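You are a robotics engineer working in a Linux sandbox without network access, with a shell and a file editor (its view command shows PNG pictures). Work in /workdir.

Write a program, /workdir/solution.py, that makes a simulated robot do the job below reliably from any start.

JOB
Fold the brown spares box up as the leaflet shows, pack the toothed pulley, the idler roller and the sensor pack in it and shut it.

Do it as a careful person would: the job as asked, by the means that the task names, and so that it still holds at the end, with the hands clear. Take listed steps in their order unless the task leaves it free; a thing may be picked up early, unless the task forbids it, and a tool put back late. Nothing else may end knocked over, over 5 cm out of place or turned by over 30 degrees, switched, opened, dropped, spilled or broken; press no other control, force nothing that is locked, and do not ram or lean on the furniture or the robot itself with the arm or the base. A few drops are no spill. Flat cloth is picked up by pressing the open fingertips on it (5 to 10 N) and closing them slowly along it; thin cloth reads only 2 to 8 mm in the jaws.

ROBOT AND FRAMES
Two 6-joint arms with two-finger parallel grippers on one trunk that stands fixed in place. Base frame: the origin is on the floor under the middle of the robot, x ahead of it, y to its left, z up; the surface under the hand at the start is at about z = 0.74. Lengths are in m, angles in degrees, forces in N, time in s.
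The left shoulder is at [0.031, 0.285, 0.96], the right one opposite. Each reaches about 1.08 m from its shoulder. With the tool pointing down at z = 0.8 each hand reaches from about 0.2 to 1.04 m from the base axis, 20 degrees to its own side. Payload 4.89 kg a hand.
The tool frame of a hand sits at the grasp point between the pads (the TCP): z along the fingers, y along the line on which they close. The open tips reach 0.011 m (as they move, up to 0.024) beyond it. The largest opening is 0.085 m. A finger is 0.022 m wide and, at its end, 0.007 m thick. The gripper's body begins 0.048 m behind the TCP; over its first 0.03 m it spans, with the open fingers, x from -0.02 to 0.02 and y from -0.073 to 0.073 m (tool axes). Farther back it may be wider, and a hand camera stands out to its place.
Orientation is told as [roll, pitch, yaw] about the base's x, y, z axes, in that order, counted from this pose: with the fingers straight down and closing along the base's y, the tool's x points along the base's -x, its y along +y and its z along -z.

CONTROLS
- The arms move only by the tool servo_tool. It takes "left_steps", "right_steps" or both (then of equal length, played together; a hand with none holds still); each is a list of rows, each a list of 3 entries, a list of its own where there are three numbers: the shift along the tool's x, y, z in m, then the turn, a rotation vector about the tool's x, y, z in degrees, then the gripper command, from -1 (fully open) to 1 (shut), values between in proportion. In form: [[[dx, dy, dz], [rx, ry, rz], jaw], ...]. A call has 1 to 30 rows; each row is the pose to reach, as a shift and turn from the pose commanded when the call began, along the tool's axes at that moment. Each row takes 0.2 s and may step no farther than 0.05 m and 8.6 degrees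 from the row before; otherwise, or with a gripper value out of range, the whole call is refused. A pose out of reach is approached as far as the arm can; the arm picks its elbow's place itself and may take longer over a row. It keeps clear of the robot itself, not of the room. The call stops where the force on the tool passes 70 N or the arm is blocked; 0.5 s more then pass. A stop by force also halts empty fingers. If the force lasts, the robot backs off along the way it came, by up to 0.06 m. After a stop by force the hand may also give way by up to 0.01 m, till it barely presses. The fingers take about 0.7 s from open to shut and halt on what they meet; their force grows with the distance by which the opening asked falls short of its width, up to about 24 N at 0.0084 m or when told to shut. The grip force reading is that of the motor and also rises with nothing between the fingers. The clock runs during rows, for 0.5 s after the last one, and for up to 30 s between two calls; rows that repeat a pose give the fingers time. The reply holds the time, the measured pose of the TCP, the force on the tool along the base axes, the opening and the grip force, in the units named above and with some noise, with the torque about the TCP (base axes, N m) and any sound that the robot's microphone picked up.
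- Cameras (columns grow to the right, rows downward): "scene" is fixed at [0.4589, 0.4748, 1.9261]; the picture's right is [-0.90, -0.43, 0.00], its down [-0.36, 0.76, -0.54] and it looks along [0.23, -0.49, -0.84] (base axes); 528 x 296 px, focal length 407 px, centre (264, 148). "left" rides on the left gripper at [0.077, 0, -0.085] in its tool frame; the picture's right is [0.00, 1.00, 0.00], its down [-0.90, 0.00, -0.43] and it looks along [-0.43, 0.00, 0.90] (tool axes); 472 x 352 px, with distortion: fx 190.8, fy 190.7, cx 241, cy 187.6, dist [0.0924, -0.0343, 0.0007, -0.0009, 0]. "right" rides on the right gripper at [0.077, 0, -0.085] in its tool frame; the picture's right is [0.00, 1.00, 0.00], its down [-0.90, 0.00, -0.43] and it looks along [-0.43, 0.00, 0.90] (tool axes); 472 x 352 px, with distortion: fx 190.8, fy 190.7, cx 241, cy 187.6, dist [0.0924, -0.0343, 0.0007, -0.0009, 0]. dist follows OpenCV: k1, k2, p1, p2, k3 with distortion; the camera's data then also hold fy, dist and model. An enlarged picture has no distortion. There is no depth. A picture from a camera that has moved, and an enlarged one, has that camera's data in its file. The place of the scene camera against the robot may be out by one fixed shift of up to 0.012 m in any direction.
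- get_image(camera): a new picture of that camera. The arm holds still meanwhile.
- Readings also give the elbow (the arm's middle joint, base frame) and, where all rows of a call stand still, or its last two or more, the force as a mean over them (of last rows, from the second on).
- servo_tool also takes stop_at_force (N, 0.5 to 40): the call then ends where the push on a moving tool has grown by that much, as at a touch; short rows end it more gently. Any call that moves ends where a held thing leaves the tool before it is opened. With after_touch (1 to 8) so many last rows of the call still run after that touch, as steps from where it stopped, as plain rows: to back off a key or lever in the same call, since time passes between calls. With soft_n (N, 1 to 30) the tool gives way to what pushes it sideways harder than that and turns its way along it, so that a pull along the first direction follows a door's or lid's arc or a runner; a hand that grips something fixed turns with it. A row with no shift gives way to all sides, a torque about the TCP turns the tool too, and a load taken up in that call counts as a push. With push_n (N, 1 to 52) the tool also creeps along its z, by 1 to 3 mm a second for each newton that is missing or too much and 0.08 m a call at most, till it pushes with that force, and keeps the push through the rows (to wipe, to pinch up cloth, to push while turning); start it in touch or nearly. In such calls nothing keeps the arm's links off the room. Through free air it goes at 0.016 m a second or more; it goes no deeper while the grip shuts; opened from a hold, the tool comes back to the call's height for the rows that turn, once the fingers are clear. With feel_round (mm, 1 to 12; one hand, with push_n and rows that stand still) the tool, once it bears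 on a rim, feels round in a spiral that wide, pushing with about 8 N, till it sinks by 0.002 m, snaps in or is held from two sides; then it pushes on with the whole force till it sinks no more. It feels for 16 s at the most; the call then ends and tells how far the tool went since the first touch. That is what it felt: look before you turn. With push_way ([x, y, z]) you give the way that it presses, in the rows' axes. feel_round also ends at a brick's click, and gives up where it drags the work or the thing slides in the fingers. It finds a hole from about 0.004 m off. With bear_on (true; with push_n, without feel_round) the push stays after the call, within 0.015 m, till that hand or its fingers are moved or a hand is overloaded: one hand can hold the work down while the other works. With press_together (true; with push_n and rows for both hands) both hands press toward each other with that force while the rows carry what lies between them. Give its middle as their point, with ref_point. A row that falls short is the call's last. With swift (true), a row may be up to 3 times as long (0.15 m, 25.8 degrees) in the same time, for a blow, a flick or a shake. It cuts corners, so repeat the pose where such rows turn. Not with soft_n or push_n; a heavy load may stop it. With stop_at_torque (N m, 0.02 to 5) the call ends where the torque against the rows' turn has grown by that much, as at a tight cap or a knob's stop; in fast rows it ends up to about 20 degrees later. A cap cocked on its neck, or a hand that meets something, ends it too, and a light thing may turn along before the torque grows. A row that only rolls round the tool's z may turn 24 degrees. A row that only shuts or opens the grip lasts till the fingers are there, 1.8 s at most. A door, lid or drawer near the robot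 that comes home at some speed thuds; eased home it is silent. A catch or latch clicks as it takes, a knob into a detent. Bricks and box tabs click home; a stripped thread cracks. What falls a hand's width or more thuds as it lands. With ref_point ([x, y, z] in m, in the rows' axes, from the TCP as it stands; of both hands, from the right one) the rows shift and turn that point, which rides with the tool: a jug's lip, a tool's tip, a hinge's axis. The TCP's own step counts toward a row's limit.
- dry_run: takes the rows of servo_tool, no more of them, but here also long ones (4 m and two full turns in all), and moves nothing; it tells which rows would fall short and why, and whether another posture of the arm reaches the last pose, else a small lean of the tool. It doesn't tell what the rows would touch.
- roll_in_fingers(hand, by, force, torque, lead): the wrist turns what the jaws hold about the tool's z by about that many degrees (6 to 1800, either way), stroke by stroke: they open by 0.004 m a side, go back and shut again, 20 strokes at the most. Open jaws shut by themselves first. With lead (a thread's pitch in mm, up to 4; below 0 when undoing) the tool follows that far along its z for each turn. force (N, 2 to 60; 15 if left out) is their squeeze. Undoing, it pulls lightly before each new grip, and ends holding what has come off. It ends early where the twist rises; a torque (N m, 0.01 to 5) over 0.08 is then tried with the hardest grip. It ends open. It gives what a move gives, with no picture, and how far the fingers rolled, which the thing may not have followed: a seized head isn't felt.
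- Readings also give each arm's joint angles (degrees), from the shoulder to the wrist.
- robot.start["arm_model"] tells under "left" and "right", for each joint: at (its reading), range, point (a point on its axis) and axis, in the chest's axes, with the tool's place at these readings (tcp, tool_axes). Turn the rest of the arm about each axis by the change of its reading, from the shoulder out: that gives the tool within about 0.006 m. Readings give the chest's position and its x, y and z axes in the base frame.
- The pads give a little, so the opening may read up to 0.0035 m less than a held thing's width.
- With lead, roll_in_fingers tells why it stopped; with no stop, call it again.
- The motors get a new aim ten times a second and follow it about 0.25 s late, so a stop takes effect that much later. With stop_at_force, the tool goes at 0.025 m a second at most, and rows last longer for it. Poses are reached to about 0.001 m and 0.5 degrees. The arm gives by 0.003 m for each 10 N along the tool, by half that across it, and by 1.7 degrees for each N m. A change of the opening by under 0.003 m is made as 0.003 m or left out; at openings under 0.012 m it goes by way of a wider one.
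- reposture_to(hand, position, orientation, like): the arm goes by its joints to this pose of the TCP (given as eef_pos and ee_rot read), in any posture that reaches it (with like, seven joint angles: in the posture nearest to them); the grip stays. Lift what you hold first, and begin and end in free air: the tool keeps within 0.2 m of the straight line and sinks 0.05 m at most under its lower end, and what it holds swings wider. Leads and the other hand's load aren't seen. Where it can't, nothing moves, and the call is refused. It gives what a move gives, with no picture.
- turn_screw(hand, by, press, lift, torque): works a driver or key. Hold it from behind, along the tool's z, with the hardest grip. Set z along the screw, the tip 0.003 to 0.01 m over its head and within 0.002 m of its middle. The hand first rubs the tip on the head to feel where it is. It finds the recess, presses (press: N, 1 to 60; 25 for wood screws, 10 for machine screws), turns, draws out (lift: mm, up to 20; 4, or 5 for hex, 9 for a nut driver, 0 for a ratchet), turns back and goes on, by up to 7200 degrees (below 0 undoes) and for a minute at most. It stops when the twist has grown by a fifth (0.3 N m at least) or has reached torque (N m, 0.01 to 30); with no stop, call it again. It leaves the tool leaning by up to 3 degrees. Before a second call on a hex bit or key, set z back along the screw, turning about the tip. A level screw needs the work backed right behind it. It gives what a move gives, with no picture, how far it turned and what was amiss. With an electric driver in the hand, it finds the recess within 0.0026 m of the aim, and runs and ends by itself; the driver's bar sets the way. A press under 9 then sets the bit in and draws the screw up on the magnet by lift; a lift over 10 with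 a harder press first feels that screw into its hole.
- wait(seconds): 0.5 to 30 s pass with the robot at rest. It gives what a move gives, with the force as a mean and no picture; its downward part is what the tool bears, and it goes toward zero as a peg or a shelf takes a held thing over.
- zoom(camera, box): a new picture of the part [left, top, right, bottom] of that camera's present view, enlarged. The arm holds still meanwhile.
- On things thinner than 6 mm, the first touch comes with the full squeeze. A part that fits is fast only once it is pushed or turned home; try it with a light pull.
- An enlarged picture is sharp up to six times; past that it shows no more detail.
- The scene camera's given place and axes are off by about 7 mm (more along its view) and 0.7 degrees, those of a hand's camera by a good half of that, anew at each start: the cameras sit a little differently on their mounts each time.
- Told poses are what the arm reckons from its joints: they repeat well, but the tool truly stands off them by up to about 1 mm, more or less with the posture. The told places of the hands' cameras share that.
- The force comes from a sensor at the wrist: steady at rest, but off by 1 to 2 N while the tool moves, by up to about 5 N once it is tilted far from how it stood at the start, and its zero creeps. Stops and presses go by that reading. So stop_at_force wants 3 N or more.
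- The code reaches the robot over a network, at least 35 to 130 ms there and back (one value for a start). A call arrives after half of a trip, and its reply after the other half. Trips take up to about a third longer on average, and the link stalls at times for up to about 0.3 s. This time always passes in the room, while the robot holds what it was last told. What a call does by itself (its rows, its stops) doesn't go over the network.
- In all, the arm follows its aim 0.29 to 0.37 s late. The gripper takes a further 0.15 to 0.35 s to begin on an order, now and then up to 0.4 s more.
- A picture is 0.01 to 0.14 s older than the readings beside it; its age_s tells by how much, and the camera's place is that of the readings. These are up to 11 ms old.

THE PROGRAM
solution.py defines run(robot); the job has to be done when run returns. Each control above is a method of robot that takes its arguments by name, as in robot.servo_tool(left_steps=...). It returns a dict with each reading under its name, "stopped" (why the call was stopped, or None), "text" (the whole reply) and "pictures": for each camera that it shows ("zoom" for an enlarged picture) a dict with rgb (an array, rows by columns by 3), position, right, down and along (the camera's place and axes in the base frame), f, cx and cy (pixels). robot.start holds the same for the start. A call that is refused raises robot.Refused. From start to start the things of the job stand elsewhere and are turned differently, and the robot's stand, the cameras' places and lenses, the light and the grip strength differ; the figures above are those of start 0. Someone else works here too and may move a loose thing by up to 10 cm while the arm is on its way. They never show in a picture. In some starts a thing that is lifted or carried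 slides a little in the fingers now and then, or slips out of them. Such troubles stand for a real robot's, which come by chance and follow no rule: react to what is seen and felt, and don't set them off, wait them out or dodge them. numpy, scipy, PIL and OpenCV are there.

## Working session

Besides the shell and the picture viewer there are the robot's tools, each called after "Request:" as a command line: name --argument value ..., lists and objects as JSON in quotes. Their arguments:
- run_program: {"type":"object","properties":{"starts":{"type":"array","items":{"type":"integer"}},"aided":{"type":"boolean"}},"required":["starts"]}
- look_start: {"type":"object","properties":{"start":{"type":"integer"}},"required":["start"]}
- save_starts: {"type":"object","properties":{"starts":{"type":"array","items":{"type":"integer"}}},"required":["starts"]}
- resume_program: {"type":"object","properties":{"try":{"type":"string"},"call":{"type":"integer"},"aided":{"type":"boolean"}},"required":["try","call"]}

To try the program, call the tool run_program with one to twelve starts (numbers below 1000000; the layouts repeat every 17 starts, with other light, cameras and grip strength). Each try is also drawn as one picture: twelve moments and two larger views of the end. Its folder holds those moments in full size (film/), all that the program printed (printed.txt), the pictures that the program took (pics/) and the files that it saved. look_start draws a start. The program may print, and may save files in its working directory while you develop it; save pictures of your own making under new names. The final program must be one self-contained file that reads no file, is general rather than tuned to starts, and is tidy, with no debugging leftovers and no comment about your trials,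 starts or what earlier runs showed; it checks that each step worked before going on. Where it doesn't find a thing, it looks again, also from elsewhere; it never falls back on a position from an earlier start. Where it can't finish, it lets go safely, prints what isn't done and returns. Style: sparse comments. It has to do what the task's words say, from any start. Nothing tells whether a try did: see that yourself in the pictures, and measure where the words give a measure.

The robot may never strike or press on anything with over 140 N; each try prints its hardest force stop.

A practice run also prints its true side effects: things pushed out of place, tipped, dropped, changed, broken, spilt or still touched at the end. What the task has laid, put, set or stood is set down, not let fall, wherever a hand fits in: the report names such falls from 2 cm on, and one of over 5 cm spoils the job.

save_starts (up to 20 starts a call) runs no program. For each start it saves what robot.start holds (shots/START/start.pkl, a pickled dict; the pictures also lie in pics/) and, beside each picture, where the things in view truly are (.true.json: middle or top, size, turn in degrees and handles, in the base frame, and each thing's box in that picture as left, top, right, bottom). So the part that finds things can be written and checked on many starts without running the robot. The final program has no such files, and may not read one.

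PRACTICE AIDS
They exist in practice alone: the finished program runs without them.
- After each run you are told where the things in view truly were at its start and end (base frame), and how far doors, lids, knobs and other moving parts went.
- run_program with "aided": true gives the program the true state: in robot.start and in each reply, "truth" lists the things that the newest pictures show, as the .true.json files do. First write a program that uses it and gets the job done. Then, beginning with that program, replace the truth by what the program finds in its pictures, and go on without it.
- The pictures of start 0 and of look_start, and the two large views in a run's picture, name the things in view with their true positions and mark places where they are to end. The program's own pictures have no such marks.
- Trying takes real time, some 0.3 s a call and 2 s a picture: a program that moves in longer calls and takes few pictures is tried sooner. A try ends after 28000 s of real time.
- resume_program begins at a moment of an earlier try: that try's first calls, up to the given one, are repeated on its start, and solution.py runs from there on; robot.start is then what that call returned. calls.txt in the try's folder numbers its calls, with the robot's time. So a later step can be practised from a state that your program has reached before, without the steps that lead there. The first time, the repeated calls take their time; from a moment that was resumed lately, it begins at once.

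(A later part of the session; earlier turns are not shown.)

```bash
cd /workdir && cat dev/p2_vision.py
```

```text
CARD = 2.8
NEAR, FAR = -1, 1
SIDE = {NEAR: 'near side', FAR: 'far side'}
WING = {NEAR: 'near wing', FAR: 'far wing'}
FRONT_EAR = {NEAR: 'near front ear', FAR: 'far front ear'}
BACK_EAR = {NEAR: 'near back ear', FAR: 'far back ear'}
PULLEY, ROLLER, SENSOR = ITEMS = ('toothed pulley', 'idler roller', 'sensor pack')
ITEM_TOP = 20.5
LEAST_SCORE = {PULLEY: 0.45, ROLLER: 0.35, SENSOR: 0.38}


def blank_panels():
    """For each panel: its parent, a point on its hinge, the way from the hinge, its flat outline."""
    def band(*half):
        return [(s * x, y) for x, y in half for s in (-1, 1)]

    panels = {
        'floor': (None, (0, 0), (0, 1), band((91.5, -86.5), (91.5, 86.5))),
        'front wall': ('floor', (0, 86.5), (0, 1), band((92.9, 86.5), (92.9, 139.5))),
        'wall top': ('front wall', (0, 139.5), (0, 1), band((88.6, 139.5), (88.6, 146.3))),
        'inner wall': ('wall top', (0, 146.3), (0, 1), band((88.6, 146.3), (86.2, 197))),
        'back wall': ('floor', (0, -86.5), (0, -1), band((92.9, -86.5), (92.9, -139.6))),
        'lid': ('back wall', (0, -139.6), (0, -1), band((87.5, -139.6), (87.5, -302.7))),
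        'flap': ('lid', (0, -302.7), (0, -1), band((82, -302.7), (70.5, -347.3))),
    }
    ear = [(95, 83.2), (141.8, 83.2), (141.8, 122.8), (132.4, 142.8), (95, 142.8)]
    wing = [(87.5, 147), (96, 148.8), (106, 154.8), (116.8, 166.8), (126.8, 182.8), (131.8, 196.8),
            (131.8, 279.2), (87.5, 296.4)]
    for s in (NEAR, FAR):
        panels[SIDE[s]] = ('floor', (s * 91.5, 0), (s, 0), [(s * x, y) for x in (91.5, 144.4) for y in (-83.2, 83.2)])
        panels[FRONT_EAR[s]] = (SIDE[s], (0, 84), (0, 1), [(s * x, y) for x, y in ear])
        panels[BACK_EAR[s]] = (SIDE[s], (0, -84), (0, -1), [(s * x, -y) for x, y in ear])
        panels[WING[s]] = ('lid', (s * 87, 0), (s, 0), [(s * x, -y) for x, y in wing])
        panels[f'tab {s}'] = ('inner wall', (0, 197), (0, 1), [(s * x, y) for x in (32, 68) for y in (190, 200.3)])
    return panels


PANELS = blank_panels()
PRISMS = {name: np.array([(x, y, z) for x, y in panel[3] for z in (0, CARD)]) for name, panel in PANELS.items()}
PANEL_CORNERS = np.split(np.arange(sum(map(len, PRISMS.values()))), np.cumsum([len(p) for p in PRISMS.values()])[:-1])


def placements(folds):
    """Rotation and shift of each panel in the box frame, at the given fold angles."""
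    placed = {None: (np.eye(3), np.zeros(3))}
    for name, (parent, hinge, (x, y), _) in PANELS.items():
        axes, shift = placed[parent]
        if folds.get(name):
            bend, hinge = turn(vec(y, -x, 0) * folds[name]), vec(*hinge, CARD / 2)
            axes, shift = axes @ bend, shift + axes @ (hinge - bend @ hinge)
        placed[name] = axes, shift
    return placed


def corners(folds):
    placed = placements(folds)
    return np.vstack([prism @ placed[name][0].T + placed[name][1] for name, prism in PRISMS.items()])


def cast(points, eye):
    """Where `points` appear on the plane z = 0, seen from `eye`."""
    return eye[:2] + (points[..., :2] - eye[:2]) * eye[2] / np.maximum(eye[2] - points[..., 2:], 30)


def lifted(points, z=0.0):
    return np.concatenate([points, np.full(points.shape[:-1] + (1,), float(z))], -1)


def tint(rgb):
    return np.log((rgb[..., 0] + 6) / (rgb[..., 2] + 6))


class View:
    """A picture with its camera. `mount` holds the camera's shift, turn and edge bias."""

    def __init__(self, picture, mount):
        self.picture, self.rgb, self.mount = picture, picture['rgb'].astype(np.float32), mount
        self.eye, self.axes = self.camera(mount)

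    def camera(self, mount):
        axes = np.column_stack([self.picture[key] for key in ('right', 'down', 'along')])
        return 1000 * np.asarray(self.picture['position']) + axes @ mount[:3], axes @ turn(mount[3:6])

    def sample(self, points):
        """Colours at a 2D array of world points, and which of them are in the picture and lit."""
        lens = self.picture
        ray = (points - self.eye) @ self.axes
        depth = np.maximum(ray[..., 2], 1e-3)
        x, y = np.clip(ray[..., 0] / depth, -1.5, 1.5), np.clip(ray[..., 1] / depth, -1.2, 1.2)
        k1, k2, p1, p2, k3 = np.zeros(5) if lens.get('dist') is None else lens['dist']
        r2 = x * x + y * y
        gain = 1 + r2 * (k1 + r2 * (k2 + r2 * k3))
        u = lens['cx'] - 0.5 + lens['f'] * (x * gain + 2 * p1 * x * y + p2 * (r2 + 2 * x * x))
        v = lens['cy'] - 0.5 + lens.get('fy', lens['f']) * (y * gain + p1 * (r2 + 2 * y * y) + 2 * p2 * x * y)
        rows, columns = self.rgb.shape[:2]
        seen = (u > 1) & (u < columns - 2) & (v > 1) & (v < rows - 2) & (abs(x) < 1.5) & (abs(y) < 1.2)
        return cv2.remap(self.rgb, u.astype(np.float32), v.astype(np.float32), cv2.INTER_LINEAR), seen


def grid(xs, ys, z=0.0):
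    return lifted(np.stack(np.meshgrid(xs, ys), -1), z)


def footprint(flat, shape, origin, pitch):
    """Mask of the panels whose corners lie at `flat`, on a grid that begins at `origin`."""
    mask = np.zeros(shape, np.uint8)
    for index in PANEL_CORNERS:
        hull = cv2.convexHull(np.round((flat[index] - origin) / pitch * 16).astype(np.int32))
        cv2.fillConvexPoly(mask, hull, 1, shift=4)
    return mask


def search_box(views, around, span, yaws, folds):
    """Rough frame of the box: where its outline best parts brown from not brown."""
    pitch, margin = 6, 66
    offsets = pitch * np.arange(-span // pitch - margin, span // pitch + margin + 1)
    points = grid(offsets, offsets) + around.origin
    total, count = np.zeros((2,) + points.shape[:2], np.float32)
    for view in views:
        rgb, seen = view.sample(points)
        seen &= rgb.max(-1) > 45
        if seen.any():
            total += np.clip(tint(rgb) - np.percentile(tint(rgb)[seen], 25), 0, 0.7) * seen
            count += seen
    known = (count > 0).astype(np.float32)
    brown = total / np.maximum(count, 1)
    best, solid = (0.0, None), corners(folds)
    for yaw in yaws:
        flat = cast(solid @ turn(yaw * UP).T, views[0].eye - around.origin)
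        inside = footprint(flat, (2 * margin + 1,) * 2, -margin * pitch, pitch)
        ring = cv2.dilate(inside, np.ones((9, 9), np.uint8)) - inside
        means = []
        for mask in (inside.astype(np.float32), ring.astype(np.float32)):
            covered = cv2.matchTemplate(known, mask, cv2.TM_CCORR)
            means.append(cv2.matchTemplate(brown, mask, cv2.TM_CCORR) / np.maximum(covered, 1))
            means[-1][covered < 0.35 * mask.sum()] = np.nan
        score = np.nan_to_num(means[0] - means[1])
        row, column = np.unravel_index(score.argmax(), score.shape)
        if score[row, column] > best[0]:
            best = score[row, column], Frame(*points[row + margin, column + margin], yaw)
    return best[1] if best[0] > 0.12 else None


def outline(eye, folds, clearance):
    """Points on the box's outline as seen from `eye`: their edges' corners, places and normals."""
    flat = cast(corners(folds), eye)
    hulls = [index[cv2.convexHull(flat[index].astype(np.float32), returnPoints=False)[:, 0]] for index in PANEL_CORNERS]
    ends, places, normals, borders = [], [], [], []
    for hull in hulls:
        pairs = np.column_stack([hull, np.roll(hull, -1)])
        start, run = flat[hull], flat[pairs[:, 1]] - flat[hull]
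        length = np.linalg.norm(run, axis=1)
        outward = run[:, ::-1] * (1, -1) / np.maximum(length, 1e-6)[:, None]
        borders.append((outward, (outward * start).sum(1)))
        for i in np.flatnonzero(length > 9):
            for along in np.arange(4, length[i] - 3, 3):
                ends.append(pairs[i])
                places.append(start[i] + run[i] * along / length[i])
                normals.append(outward[i])
    ends, places, normals = map(np.array, (ends, places, normals))
    probes = places[:, None] + normals[:, None] * np.linspace(0.2, clearance, 5)[:, None]
    covered = np.any([(probes @ outward.T <= limit).all(-1).any(-1) for outward, limit in borders], axis=0)
    return ends[~covered], places[~covered], normals[~covered]


def trace_outline(view, frame, folds, reach):
    """Rays, in the camera's axes, to where the card truly ends near its expected outline."""
    ends, places, normals = outline(frame.local(view.eye), folds, reach + 2)
    offsets = np.arange(-reach - 4, reach + 4.1, 0.5)
    rgb, seen = view.sample(frame.world(lifted(places[:, None] + normals[:, None] * offsets[:, None])))
    usable = seen.all(1) & (rgb[:, -1].max(-1) > 45) & (rgb[:, 0].max(-1) > 30)
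    if usable.sum() < 20:
        return ends[:0], np.zeros((0, 3)), 0
    ends, places, normals, rgb = ends[usable], places[usable], normals[usable], rgb[usable]
    card, background = np.percentile(tint(rgb[:, 0]), 65), np.percentile(tint(rgb[:, -1]), 35)
    excess = rgb[..., 0] - np.exp(background) * rgb[..., 2]
    fall = -np.gradient(cv2.GaussianBlur(excess, (9, 1), 1.5), axis=1)
    brown = tint(rgb) > (card + background) / 2
    candidate = brown[:, :-16] & ~brown[:, 16:] & (rgb[:, 16:].max(-1) > 45)
    peak = 8 + (fall[:, 8:-8] * candidate).argmax(1)
    rows = np.arange(len(peak))
    before, top, after = (fall[rows, peak + i] for i in (-1, 0, 1))
    found = candidate[rows, peak - 8] & (top >= np.maximum(before, after)) & (top > 0.8) & (card - background > 0.15)
    offset = offsets[peak] + 0.25 * (after - before) / np.maximum(2 * top - before - after, 1e-6)
    rays = (frame.world(lifted(places + normals * offset[:, None])) - view.eye) @ view.axes
    return ends[found], (rays / np.linalg.norm(rays, axis=1)[:, None])[found], len(found)


def fit_box(views, frame, folds, loose=None, calibrate=False, reaches=(14, 7, 4)):
    """Fit the box's frame, the `loose` folds (name: spread) and, if asked, the camera's mount.

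    Returns frame, folds and mount, or None where the outline does not bear them out.
    """
    loose, z, mount = loose or {}, frame.origin[2], views[0].mount
    prior = np.r_[frame.origin[:2], frame.yaw, [folds.get(name, 0) for name in loose], np.zeros(7 * calibrate)]
    spread = np.r_[30, 30, 10, list(loose.values()), [5, 5, 5, 0.5, 0.5, 0.5, 0.5] * calibrate]
    values = np.r_[prior[:len(prior) - 7 * calibrate], mount[:7 * calibrate]]

    def unpack(values):
        return (Frame(*values[:2], z, values[2]), {**folds, **dict(zip(loose, values[3:]))},
                values[-7:] if calibrate else mount)

    def misses(values):
        frame, folds, mount = unpack(values)
        solid, pixels = frame.world(corners(folds)), []
        for view, (ends, rays, _) in zip(views, traces):
            eye, axes = view.camera(mount)
            plane = np.cross(solid[ends[:, 0]] - eye, solid[ends[:, 1]] - eye)
            sine = ((rays @ axes.T) * plane).sum(1) / np.linalg.norm(plane, axis=1)
            pixels.append(view.picture['f'] * sine - mount[6])
        return np.concatenate(pixels + [(values - prior) / spread])

    for reach in reaches:
        frame, now, mount = unpack(values)
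        views = [View(view.picture, mount) for view in views]
        traces = [trace_outline(view, frame, now, reach) for view in views]
        if sum(len(trace[0]) for trace in traces) < 40:
            return None
        result = least_squares(misses, values, loss='cauchy', f_scale=reach / 7, x_scale=spread, max_nfev=25)
        values = result.x
    close = abs(result.fun[:-len(values)]) < 1.2
    slopes = np.vstack([result.jac[:-len(values)][close], np.diag(1 / spread)])
    doubt = np.sqrt(np.diag(np.linalg.inv(slopes.T @ slopes)))
    if close.sum() < 0.5 * sum(trace[2] for trace in traces) or max(doubt[:2]) > 1 + calibrate or doubt[2] > 0.4:
        return None
    return unpack(values)


def fold_by_outline(view, frame, folds, name, angles):
    """The one of `angles` for a fold at which the box best covers the brown of the picture."""
    points = grid(np.arange(-240, 240, 2), np.arange(-520, 320, 2))
    rgb, seen = view.sample(frame.world(points))
    seen &= rgb.max(-1) > 45
    eye = frame.local(view.eye)
    masks = np.array([footprint(cast(corners({**folds, name: angle}), eye), seen.shape, points[0, 0, :2], 2)
                      for angle in angles], bool)
    inside, outside = seen & masks.all(0), seen & ~masks.any(0)
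    if min(inside.sum(), outside.sum()) < 500:
        return np.nan
    card, background = np.median(tint(rgb)[inside]), np.percentile(tint(rgb)[outside], 35)
    brown = np.clip((tint(rgb) - (card + background) / 2) / 0.1, -1, 1) * seen
    return angles[np.argmax([brown[mask].sum() for mask in masks] - 0.5 * abs(vec(*angles) - folds.get(name, 0)))]


def ear_by_fluting(view, frame, folds, name):
    """The fold of an ear, from the dark fluting that shows along its top edge."""
    angles = np.arange(-40, 125, 2)
    across, along = np.sign(PRISMS[name][0, :2])
    strip = np.array([(across * 141.8, along * y, CARD / 2 + z) for z in np.arange(-8, 8.1, 1) for y in range(97, 123)])
    scores = []
    for angle in angles:
        axes, shift = placements({**folds, name: angle})[name]
        rgb, seen = view.sample(frame.world(strip @ axes.T + shift).reshape(17, -1, 3))
        light = np.log(rgb.mean(-1) + 20)
        darkness = np.minimum(light[:9], light[8:]) - light[4:13]
        fluting = darkness.mean(1) + abs(np.diff(light[4:13], axis=1)).mean(1)
        scores.append((fluting - 0.02 * abs(np.arange(-4, 5))).max() * seen.all())
    return angles[np.argmax(scores)] if max(scores) > 0.08 else np.nan


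def find_rim(views, points):
    """Index of the column of `points` at which the light table first gives way to the dark."""
    drops = []
    for view in views:
        rgb, seen = view.sample(points)
        light = np.where(seen, np.log(rgb.sum(-1) + 30), np.nan)
        drops.append(light[:, :-4] - light[:, 4:])
    drops = np.vstack(drops)
    share = (drops > 0.25).sum(0) / np.maximum(np.isfinite(drops).sum(0), 15)
    return int(np.argmax(share > 0.6 * share.max())) + 3 if share.max() > 0.4 else None


def ring_means(light, pitch, inner, outer, sectors):
    """For each pixel, the mean of `light` in each sector of a ring around it."""
    offsets = pitch * np.arange(-(outer // pitch), outer // pitch + 1)
    x, y = np.meshgrid(offsets, offsets)
    ring = (np.hypot(x, y) >= inner) & (np.hypot(x, y) <= outer)
    sector = np.round(np.arctan2(y, x) / (2 * np.pi) * sectors) % sectors
    kernels = [np.float32(ring & (sector == i)) for i in range(sectors)]
    return np.array([cv2.filter2D(light, -1, kernel / kernel.sum()) for kernel in kernels])


def wheel_scores(item, light, pitch):
    """The pulley is a plain disc with a dark bore, the roller a light ring in a dark tyre."""
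    bore = ring_means(light, pitch, 0, 2.2, 1)[0]
    hub, rim = ring_means(light, pitch, 5.5, 9, 8), ring_means(light, pitch, 13, 17, 8)
    if item == PULLEY:
        return np.sort(hub, 0)[1] - bore - 1.5 * abs(rim - hub.mean(0)).mean(0) - 2 * np.maximum(4.0 - rim.mean(0), 0)
    around = np.sort(ring_means(light, pitch, 24, 29, 8), 0)[3]
    return np.minimum((hub - rim).min(0), around - rim.max(0)) + 0.2 * np.clip(hub.mean(0) - bore, -1, 1)


def pack_scores(blue, light, pitch, eye, yaw):
    """The sensor pack is blue, but for a white half of its top that bears a bar code."""
    size = 56 // pitch

    def mask(xs, ys, zs=(0,)):
        points = cast(np.array([(x, y, z) for x in xs for y in ys for z in zs]) @ turn(yaw * UP).T, eye)
        hull = cv2.convexHull(np.round((points / pitch + size) * 16).astype(np.int32))
        return cv2.fillConvexPoly(np.zeros((2 * size + 1,) * 2, np.uint8), hull, 1, shift=4)

    def contrast(picture, inside, whole):
        rest = whole > inside
        return cv2.filter2D(picture, -1, inside / inside.sum() - rest / rest.sum())

    body, label, code = mask((-33, 33), (-20, 20), (0, -ITEM_TOP)), mask((-33, 33), (-20, -1)), mask((-22, 22), (-13, -7))
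    surround = cv2.dilate(body, np.ones((16 // pitch + 1,) * 2, np.uint8))
    barred = -contrast(light, code, mask((-30, 30), (-18, -3)))
    return contrast(blue, body > label, surround) + np.clip(barred, -0.05, 0.15)


def find_item(view, item, around, span, allowed):
    """Frame of the likeliest place of `item` within `span` of `around` where `allowed` holds."""
    pitch = 1 if span <= 60 else 2
    offsets = np.arange(-span - 56, span + 57, pitch)
    points = grid(offsets, offsets, ITEM_TOP) + around.origin
    rgb, seen = view.sample(points)
    valid = cv2.erode(np.uint8(seen), np.ones((40 // pitch,) * 2, np.uint8), borderValue=0) & allowed(points)
    valid &= abs(points - around.origin)[..., :2].max(-1) <= span
    if not valid.any():
        return None
    light = np.log(rgb.mean(-1) + 20)

    def peak(scores):
        index = np.unravel_index(np.where(valid, scores, -9).argmax(), scores.shape)
        return scores[index], points[index]

    if item == SENSOR:
        lit = seen & (light > np.median(light[seen]) - 0.3)
        excess = rgb[..., 2] * np.exp(np.percentile(tint(rgb)[lit], 15)) - rgb[..., 0]
        blue = np.clip(2.6 * excess / (rgb[..., 2] + np.percentile(rgb[..., 2][seen], 80)), 0, 0.7)
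        eye = view.eye - peak(cv2.blur(blue, (30 // pitch,) * 2) - cv2.blur(blue, (90 // pitch,) * 2))[1]
        yaw = 0
        for turns in (range(0, 360, 15), range(-9, 10, 3), (-1, 0, 1)):
            score, place, yaw = max(((*peak(pack_scores(blue, light, pitch, eye, yaw + t)), yaw + t) for t in turns),
                                    key=lambda found: found[0])
    else:
        (score, place), yaw = peak(wheel_scores(item, light, pitch)), 0
    return Frame(*place[:2], around.origin[2], wrap(yaw, 180)) if score > LEAST_SCORE[item] else None
```

```bash
cd /workdir && sed -n 1,380p dev/p3_job.py
```

```text
OUTWARD = {LEFT: 1, RIGHT: -1}
ITEM_WIDTH = {PULLEY: 42, ROLLER: 38, SENSOR: 40}
ITEM_RADIUS = {PULLEY: 21, ROLLER: 19, SENSOR: 39}
ITEM_SLOT = {PULLEY: (-43, 10), ROLLER: (44, 10), SENSOR: (0, -42)}

# Where the working hand's camera looks from (tip, yaw), and where and how the other hand holds the box.
Look = namedtuple('Look', 'hand tip yaw')
Hold = namedtuple('Hold', 'hand spot lean force against yaw', defaults=((0, 0), 0))
OVER_BACK = Look(RIGHT, (0, -120, 170), 90)
OVER_LID = Look(RIGHT, (0, -320, 170), 90)
OVER_TRAY = Look(RIGHT, (20, -90, 210), 0)
OVER_FRONT = Look(LEFT, (0, 140, 170), -90)
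OVER_ITEMS = Look(LEFT, (30, 30, 170), 0)


class Bench:
    """Knows where the table and the box are, and brings the box within reach of both hands."""

    def __init__(self, robot):
        self.arms = Arms(robot)
        self.mount = {hand: np.zeros(7) for hand in HANDS}
        self.bias = {hand: np.zeros(4) for hand in HANDS}
        self.table = Frame(0, 0, 740)
        self.box, self.folds, self.items = {}, {}, {}
        self.edge = self.left_end = self.station = self.holding = None

    def view(self, hand):
        self.arms.settle(hand)
        return View(self.arms.call('get_image', camera=hand)['pictures'][hand], self.mount[hand])

    def set_box(self, hand, frame):
        """Each arm reckons its place a little differently, so each has its own frame of the box."""
        for other in HANDS:
            self.box[other] = Frame(*(np.r_[frame.origin, frame.yaw] + self.bias[other] - self.bias[hand]))

    def rise(self, hand, height):
        self.arms.shift(hand, UP * max(self.table.origin[2] + height - self.arms.tip(hand)[2], 0))

    def stand_by(self, hand):
        self.rise(hand, 110)
        self.arms.go(hand, self.table.reach(hand, (self.edge + 80, {LEFT: 300, RIGHT: -560}[hand], 260), gap=OPEN))

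    def survey(self):
        for hand in HANDS:
            self.rise(hand, 330)
        for x, y, z in ((600, 200, 400), (520, 130, 450), (700, 260, 380)):
            self.arms.move({hand: [self.table.reach(hand, (x, OUTWARD[hand] * y - 20, z), gap=OPEN)] for hand in HANDS})
            views = [self.view(hand) for hand in HANDS]
            box = search_box(views, Frame(700, -150, self.table.origin[2]), 400, range(-180, 180, 4), {})
            if not box:
                continue
            x, y, z = box.origin
            xs, ys = np.arange(x - 40, 280, -4), np.arange(y + 200, 800, 4)
            front = find_rim(views, grid(xs, np.arange(-600, 300, 10), z))
            if front is None:
                continue
            left = find_rim(views[:1], grid(xs[front] + np.arange(30, 330, 10), ys, z).transpose(1, 0, 2))
            self.edge, self.left_end = xs[front], ys[left] if left else 500
            self.set_box(LEFT, box)
            self.choose_station()
            return
        raise Failed('the blank was not found')

    def choose_station(self):
        """The box is folded square to the table's edge, where the left hand still reaches its lid."""
        for y in range(-150, -40, 10):
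            self.station = Frame(self.edge + 105, y, self.table.origin[2])
            farthest = self.station.pose((35, -190, 100), lean=(-10, 20)), self.station.pose((145, 60, 110), lean=(0, 10))
            if all(stretch(LEFT, pose) < LONGEST_STRETCH + 5 for pose in farthest):
                return

    def calibrate(self, hand):
        """Find how the hand's camera sits on its mount, from four views of the flat blank."""
        self.stand_by(RIGHT if hand == LEFT else LEFT)
        out = OUTWARD[hand]
        for _ in range(3):
            x, y, z = self.box[hand].origin
            over, views = Frame(min(x, self.edge + 170), y + {LEFT: 40, RIGHT: -100}[hand], z), []
            self.rise(hand, 150)
            for aside, height, yaw in ((90, 240, -90), (90, 170, 0), (-90, 240, 90), (-70, 150, 0)):
                self.arms.go(hand, over.reach(hand, (0, out * aside, height), out * yaw, gap=OPEN))
                views.append(self.view(hand))
            rough = search_box(views[-2:], self.box[hand], 150, self.box[hand].yaw + np.arange(-48, 49, 3), {})
            fit = rough and fit_box(views, rough, {}, calibrate=True, reaches=(18, 10, 6, 4))
            self.box[hand] = fit[0] if fit else rough or self.box[hand]
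            if fit and all(fit_box([View(view.picture, fit[2])], fit[0], {}, reaches=(4,)) for view in views[::2]):
                self.mount[hand] = fit[2]
                return
        raise Failed(f'the {hand} camera could not be set on the blank')

    def feel_table(self, hand):
        box, spot = self.box[hand], (0, OUTWARD[hand] * 110)
        self.arms.go(hand, box.pose((*spot, 100)), box.pose((*spot, 14)))
        self.arms.settle(hand)
        if not self.arms.touch(hand, -25 * UP, step=1):
            raise Failed('the blank was not felt under the hand')
        self.box[hand] = Frame(*box.origin[:2], self.arms.tip(hand)[2] - FELT_CARD, box.yaw)
        self.arms.shift(hand, 15 * UP, step=5)
        self.rise(hand, 110)

    def gauge(self):
        """Set both arms and their cameras on the blank where it will be folded."""
        for hand in HANDS:
            self.look(OVER_FRONT if hand == LEFT else OVER_BACK)
            self.feel_table(hand)
            felt = self.box[hand]
            self.bias[hand] = np.array([0, 0, felt.origin[2] - self.table.origin[2], 0])
            self.stand_by(hand)
        for hand in HANDS:
            self.calibrate(hand)
        skew = np.r_[self.box[RIGHT].origin - self.box[LEFT].origin, self.box[RIGHT].yaw - self.box[LEFT].yaw]
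        if abs(skew).max() < 5:
            self.bias[RIGHT] = self.bias[LEFT] + skew
        self.set_box(RIGHT, self.box[RIGHT])

    def look(self, look, keep_frame=False):
        """Find the box anew from above and return the view; other places are tried if need be."""
        hand, loose = look.hand, {name: 8 for name in self.folds if name not in self.fixed_folds()}
        for aside in ((0, 0, 0), (0, 0, 0), (-30, OUTWARD[hand] * 30, 60), (20, OUTWARD[hand] * 50, 120)):
            box = self.box[hand]
            self.rise(hand, 110)
            self.arms.go(hand, box.reach(hand, vec(*look.tip) + aside, look.yaw, gap=OPEN))
            view = self.view(hand)
            if keep_frame:
                return view
            fit = fit_box([view], box, self.folds, loose)
            if not fit:
                rough = search_box([view], box, 140, box.yaw + np.arange(-45, 46, 3), self.folds)
                fit = rough and fit_box([view], rough, self.folds, loose)
            if fit:
                self.set_box(hand, fit[0])
                if np.linalg.norm(fit[0].origin - box.origin) < 25:
                    return view
        raise Failed('the box was lost from sight')

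    def fixed_folds(self):
        latched = self.folds.get('front wall') == 90
        return ['front wall', 'wall top', 'inner wall', *SIDE.values(), *FRONT_EAR.values()] * latched

    def on_station(self, distance, angle):
        box = self.box[LEFT]
        return np.linalg.norm((box.origin - self.station.origin)[:2]) < distance and abs(wrap(box.yaw)) < angle

    def drag_frames(self):
        """The box's way to its station: first turned and drawn in, then slid along the edge."""
        (x, y, z), yaw, (to_x, to_y, _) = self.box[LEFT].origin, wrap(self.box[LEFT].yaw), self.station.origin
        drawn = [Frame(x + (to_x - x) * t, y, z, yaw * (1 - t)) for t in np.linspace(0, 1, 10)]
        return drawn + [Frame(to_x, y + (to_y - y) * t, z) for t in np.linspace(0.2, 1, 5)]

    def drag(self):
        """Slide the box to its station with a fingertip of each hand."""
        arms, frames = self.arms, self.drag_frames()
        spots, ways = {LEFT: (0, 30), RIGHT: (0, -230)}, {}
        for hand, yaw, lean in ((RIGHT, 0, (0, -10)), (LEFT, -90, (0, 15))):
            tips = [self.table.local(frame.world((*spots[hand], 0))) for frame in frames]
            for tip in tips:
                lean = self.table.lean_to_reach(hand, tip + 100 * UP, lean)
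            ways[hand] = [self.table.pose(tip, yaw, lean) for tip in tips]
            arms.go(hand, *[ways[hand][0]._replace(place=ways[hand][0].place + z * UP) for z in (100, 18)])
        for hand in HANDS:
            arms.settle(hand)
            if not arms.touch(hand, -28 * UP, step=1.5):
                raise Blocked('no card under the hand')
            depth = arms.aim[hand].place[2] - ways[hand][0].place[2] - 2
            ways[hand] = [pose._replace(place=pose.place + depth * UP) for pose in ways[hand]]
        arms.move({hand: way[:1] for hand, way in ways.items()})
        arms.move(ways, step=30)
        for height in (6, 15, 110):
            arms.move({hand: [way[-1]._replace(place=way[-1].place + height * UP)] for hand, way in ways.items()})
        self.set_box(LEFT, frames[-1])

    def hold(self, hold, look):
        """Have one hand bear on the box while the other finds it exactly; returns that view."""
        if hold != self.holding:
            self.release()
            if self.outward_move(hold.hand, hold.spot) > self.outward_move(look.hand, look.tip):
                self.hover(hold)
            self.look(look)
            if not self.on_station(30, 8):
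                self.bring_to_station()
                self.look(look)
            self.bear_on(hold)
        return self.look(look)

    def outward_move(self, hand, spot):
        return OUTWARD[hand] * (spot[1] - self.box[hand].local(self.arms.tip(hand))[1])

    def hold_pose(self, hold, height):
        box = self.box[hold.hand]
        return box.pose((*hold.spot, height), hold.yaw, box.lean_to_reach(hold.hand, (*hold.spot, 0), hold.lean))

    def hover(self, hold):
        self.arms.go(hold.hand, self.hold_pose(hold, 100))

    def bear_on(self, hold):
        arms, hand, box = self.arms, hold.hand, self.box[hold.hand]
        self.hover(hold)
        arms.go(hand, self.hold_pose(hold, 18))
        arms.go(hand, self.hold_pose(hold, 7), step=4)
        self.holding = hold
        arms.press(hand, -UP, hold.force, rows=8, keep=True)
        for _ in range(2):
            # The arm bends under its own push; take out the sideways load that this leaves.
            ease = (arms.force(hand) - box.axes @ (*hold.against, 0)) * (0.22, 0.22, 0)
            if np.linalg.norm(ease) > 0.6:
                arms.press(hand, -UP, hold.force, ease, keep=True)

    def release(self):
        if self.holding:
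            hand, self.holding = self.holding.hand, None
            self.arms.shift(hand, 32 * UP, step=8)
            self.arms.sync(hand)
            self.rise(hand, 100)

    def back_off(self):
        """Take both hands off whatever they have met."""
        self.holding = None
        for hand in HANDS:
            self.arms.sync(hand)
            try:
                if self.arms.aim[hand].gap < 20 and self.arms.gap(hand) > 2:
                    self.arms.grip(hand, self.arms.gap(hand) + 14)
                self.arms.shift(hand, -30 * self.arms.aim[hand].axes[:, 2], step=6)
                self.arms.settle(hand)
                self.rise(hand, 130)
            except Blocked:
                continue

    def attempt(self, what, action, *arguments, tries=3):
        """Run `action` until it reports success."""
        for _ in range(tries):
            try:
                if action(*arguments):
                    return
            except Blocked:
                self.back_off()
        raise Failed(f'could not {what}')


class Picker(Bench):
    """Finds and carries the loose parts with the left hand."""

    def on_table(self, points):
        return (points[..., 0] > self.edge) & (points[..., 0] < self.edge + 620) & (points[..., 1] < self.left_end)

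    def spot_item(self, view, item, around, span):
        others = [place.origin for name, place in self.items.items() if name != item]

        def allowed(points):
            apart = [np.linalg.norm((points - other)[..., :2], axis=-1) > 30 for other in others]
            return np.all([self.on_table(points)] + apart, axis=0)

        return find_item(view, item, around, span, allowed)

    def find_items(self, wanted):
        """Look over the table until each of the `wanted` items has been seen."""
        for item in wanted:
            self.items.pop(item, None)
        for ahead, y, yaw in ((170, 170, 0), (330, 170, 0), (170, 30, 0), (330, 300, 0), (120, 300, 0), (250, 120, 60)):
            self.rise(LEFT, 110)
            self.arms.go(LEFT, self.table.reach(LEFT, (self.edge + min(ahead, 200), y, 290), yaw, gap=OPEN),
                         self.table.reach(LEFT, (self.edge + ahead, y, 290), yaw, gap=OPEN))
            view = self.view(LEFT)
            for item in (SENSOR, ROLLER, PULLEY):
                if item in wanted and item not in self.items:
                    found = self.spot_item(view, item, Frame(self.edge + ahead + 30, y, self.box[LEFT].origin[2]), 300)
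                    self.items.update({item: found} if found else {})
            if all(item in self.items for item in wanted):
                return
        raise Failed('not found: ' + ', '.join(item for item in wanted if item not in self.items))

    def in_box(self, place, margin=0):
        x, y, _ = self.box[LEFT].local(place.origin)
        return self.folds.get('front wall') == 90 and abs(x) < 90 - margin and -82 + margin < y < 78 - margin

    def grasp_pose(self, item):
        """The hand shut on the item, turned so that its fingers keep clear of the other items."""
        place, inside = self.items[item], self.in_box(self.items[item])
        tip = self.table.local(place.origin) + (2 + CARD * inside) * UP
        lean = self.table.lean_to_reach(LEFT, tip + 60 * UP)
        natural = np.degrees(np.arctan2(-lean[1], -lean[0])) if lean.any() else self.box[LEFT].yaw

        def crowding(yaw):
            grasp = Frame(*place.origin, yaw)
            gaps = [np.linalg.norm(np.maximum(abs(grasp.local(other.origin)[:2]) - (11, 48), 0)) - ITEM_RADIUS[name]
                    for name, other in self.items.items() if name != item]
            return -min(gaps + [8]) + abs(yaw - natural) / 30

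        yaw = place.yaw if item == SENSOR else min(natural + np.arange(-75, 76, 15), key=crowding)
        tip[2] += 28 * abs(lean @ (-sin(yaw), cos(yaw))) / 57 + 11 * abs(lean @ (cos(yaw), sin(yaw))) / 57
        return self.table.pose(tip, yaw, lean, ITEM_WIDTH[item])

    def pick(self, item):
        """Home in on the item from two heights and grip it; returns the grasp, or None."""
        arms, seen = self.arms, None
        for _ in range(3):
            for height, span in ((130, 130), (55, 30)):
                grasp, seen = self.grasp_pose(item), self.items[item]
                inside = self.in_box(seen)
                above = self.table.local(grasp.place) + (height + 10 * inside - 22) * UP
                if height > 100:
                    self.rise(LEFT, 110)
                    arms.go(LEFT, self.table.reach(LEFT, above + (-10, 10, 20), np.degrees(np.arctan2(
                        -grasp.axes[0, 1], grasp.axes[1, 1])), gap=OPEN))
                else:
                    arms.go(LEFT, grasp._replace(place=grasp.place + (height + 10 * inside) * UP, gap=OPEN))
                found = self.spot_item(self.view(LEFT), item, Frame(*seen.origin[:2], self.item_floor(seen)), span)
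                if not found:
                    break
                self.items[item] = Frame(*found.origin[:2], self.box[LEFT].origin[2], found.yaw)
            if found and np.linalg.norm((found.origin - seen.origin)[:2]) < 4:
                break
            if not found and height > 100:
                self.find_items([item])
        else:
            return None
        grasp, gap = self.grasp_pose(item), ITEM_WIDTH[item] + (14 if inside else 26)
        arms.go(LEFT, grasp._replace(place=grasp.place + 55 * UP, gap=gap))
        arms.go(LEFT, grasp._replace(place=grasp.place + 30 * UP, gap=gap))
        arms.settle(LEFT)
        if arms.touch(LEFT, grasp.place - arms.aim[LEFT].place, force=6, step=5) and arms.aim[LEFT].place[2] > grasp.place[2] + 5:
            return None
        arms.grip(LEFT, 0)
        if not self.carrying(item):
            arms.grip(LEFT, gap)
            return None
        return arms.aim[LEFT]

    def item_floor(self, place):
        return self.box[LEFT].origin[2] + CARD * self.in_box(place)

    def carrying(self, item):
        return self.arms.gap(LEFT) > 15

    def carry(self, item, stops, floor):
        """Take the item through `stops` (frames of its foot) and set it down at height `floor`."""
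        arms, grasp, start = self.arms, self.pick(item), self.items.get(item)
        if not grasp:
            return False
        start = Frame(*start.origin[:2], self.item_floor(start), start.yaw if item == SENSOR else np.degrees(
            np.arctan2(-grasp.axes[0, 1], grasp.axes[1, 1])))

        def carried(frame):
            return Pose(frame.world(start.local(grasp.place)), frame.axes @ start.axes.T @ grasp.axes, 0)

        stops = stops(start)
        for stop in stops:
            arms.go(LEFT, carried(stop), step=20)
            if not self.carrying(item):
                return False
        end = Frame(*stops[-1].origin[:2], floor + 16, stops[-1].yaw)
        arms.go(LEFT, carried(end), step=10)
        arms.settle(LEFT)
        if not self.carrying(item):
            return False
        arms.touch(LEFT, -19 * UP, force=3, step=1.5)
        arms.grip(LEFT, arms.gap(LEFT) + 14)
        arms.shift(LEFT, 30 * UP, step=10)
        self.rise(LEFT, 110)
        self.items[item] = Frame(*end.origin[:2], self.box[LEFT].origin[2], end.yaw)
        return True

    def in_the_way(self, place, radius):
        """Whether a thing at `place` would be met by the box or by the hands that fold it."""
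        x, y, _ = self.station.local(place)
        swept = np.array([frame.local(place)[:2] for frame in self.drag_frames()])
        near_blank = (abs(swept - (0, -74)) < vec(145, 274) + radius + 15).all(1).any()
        return near_blank or (abs(x) < 200 + radius and -450 < y < 245 + radius)

    def needs_parking(self, item):
        place = self.items[item]
        lean = self.table.lean_to_reach(LEFT, self.table.local(place.origin) + 60 * UP)
        return not self.in_box(place) and (np.linalg.norm(lean) > 3 or self.in_the_way(place.origin, ITEM_RADIUS[item]))

    def park(self, item):
        """Set the item down on a free and handy spot beside the station."""
        def stops(start):
            spots = grid(self.edge + np.arange(60, 300, 15), np.arange(self.left_end - 45, 0, -15), start.origin[2]).reshape(-1, 3)
```

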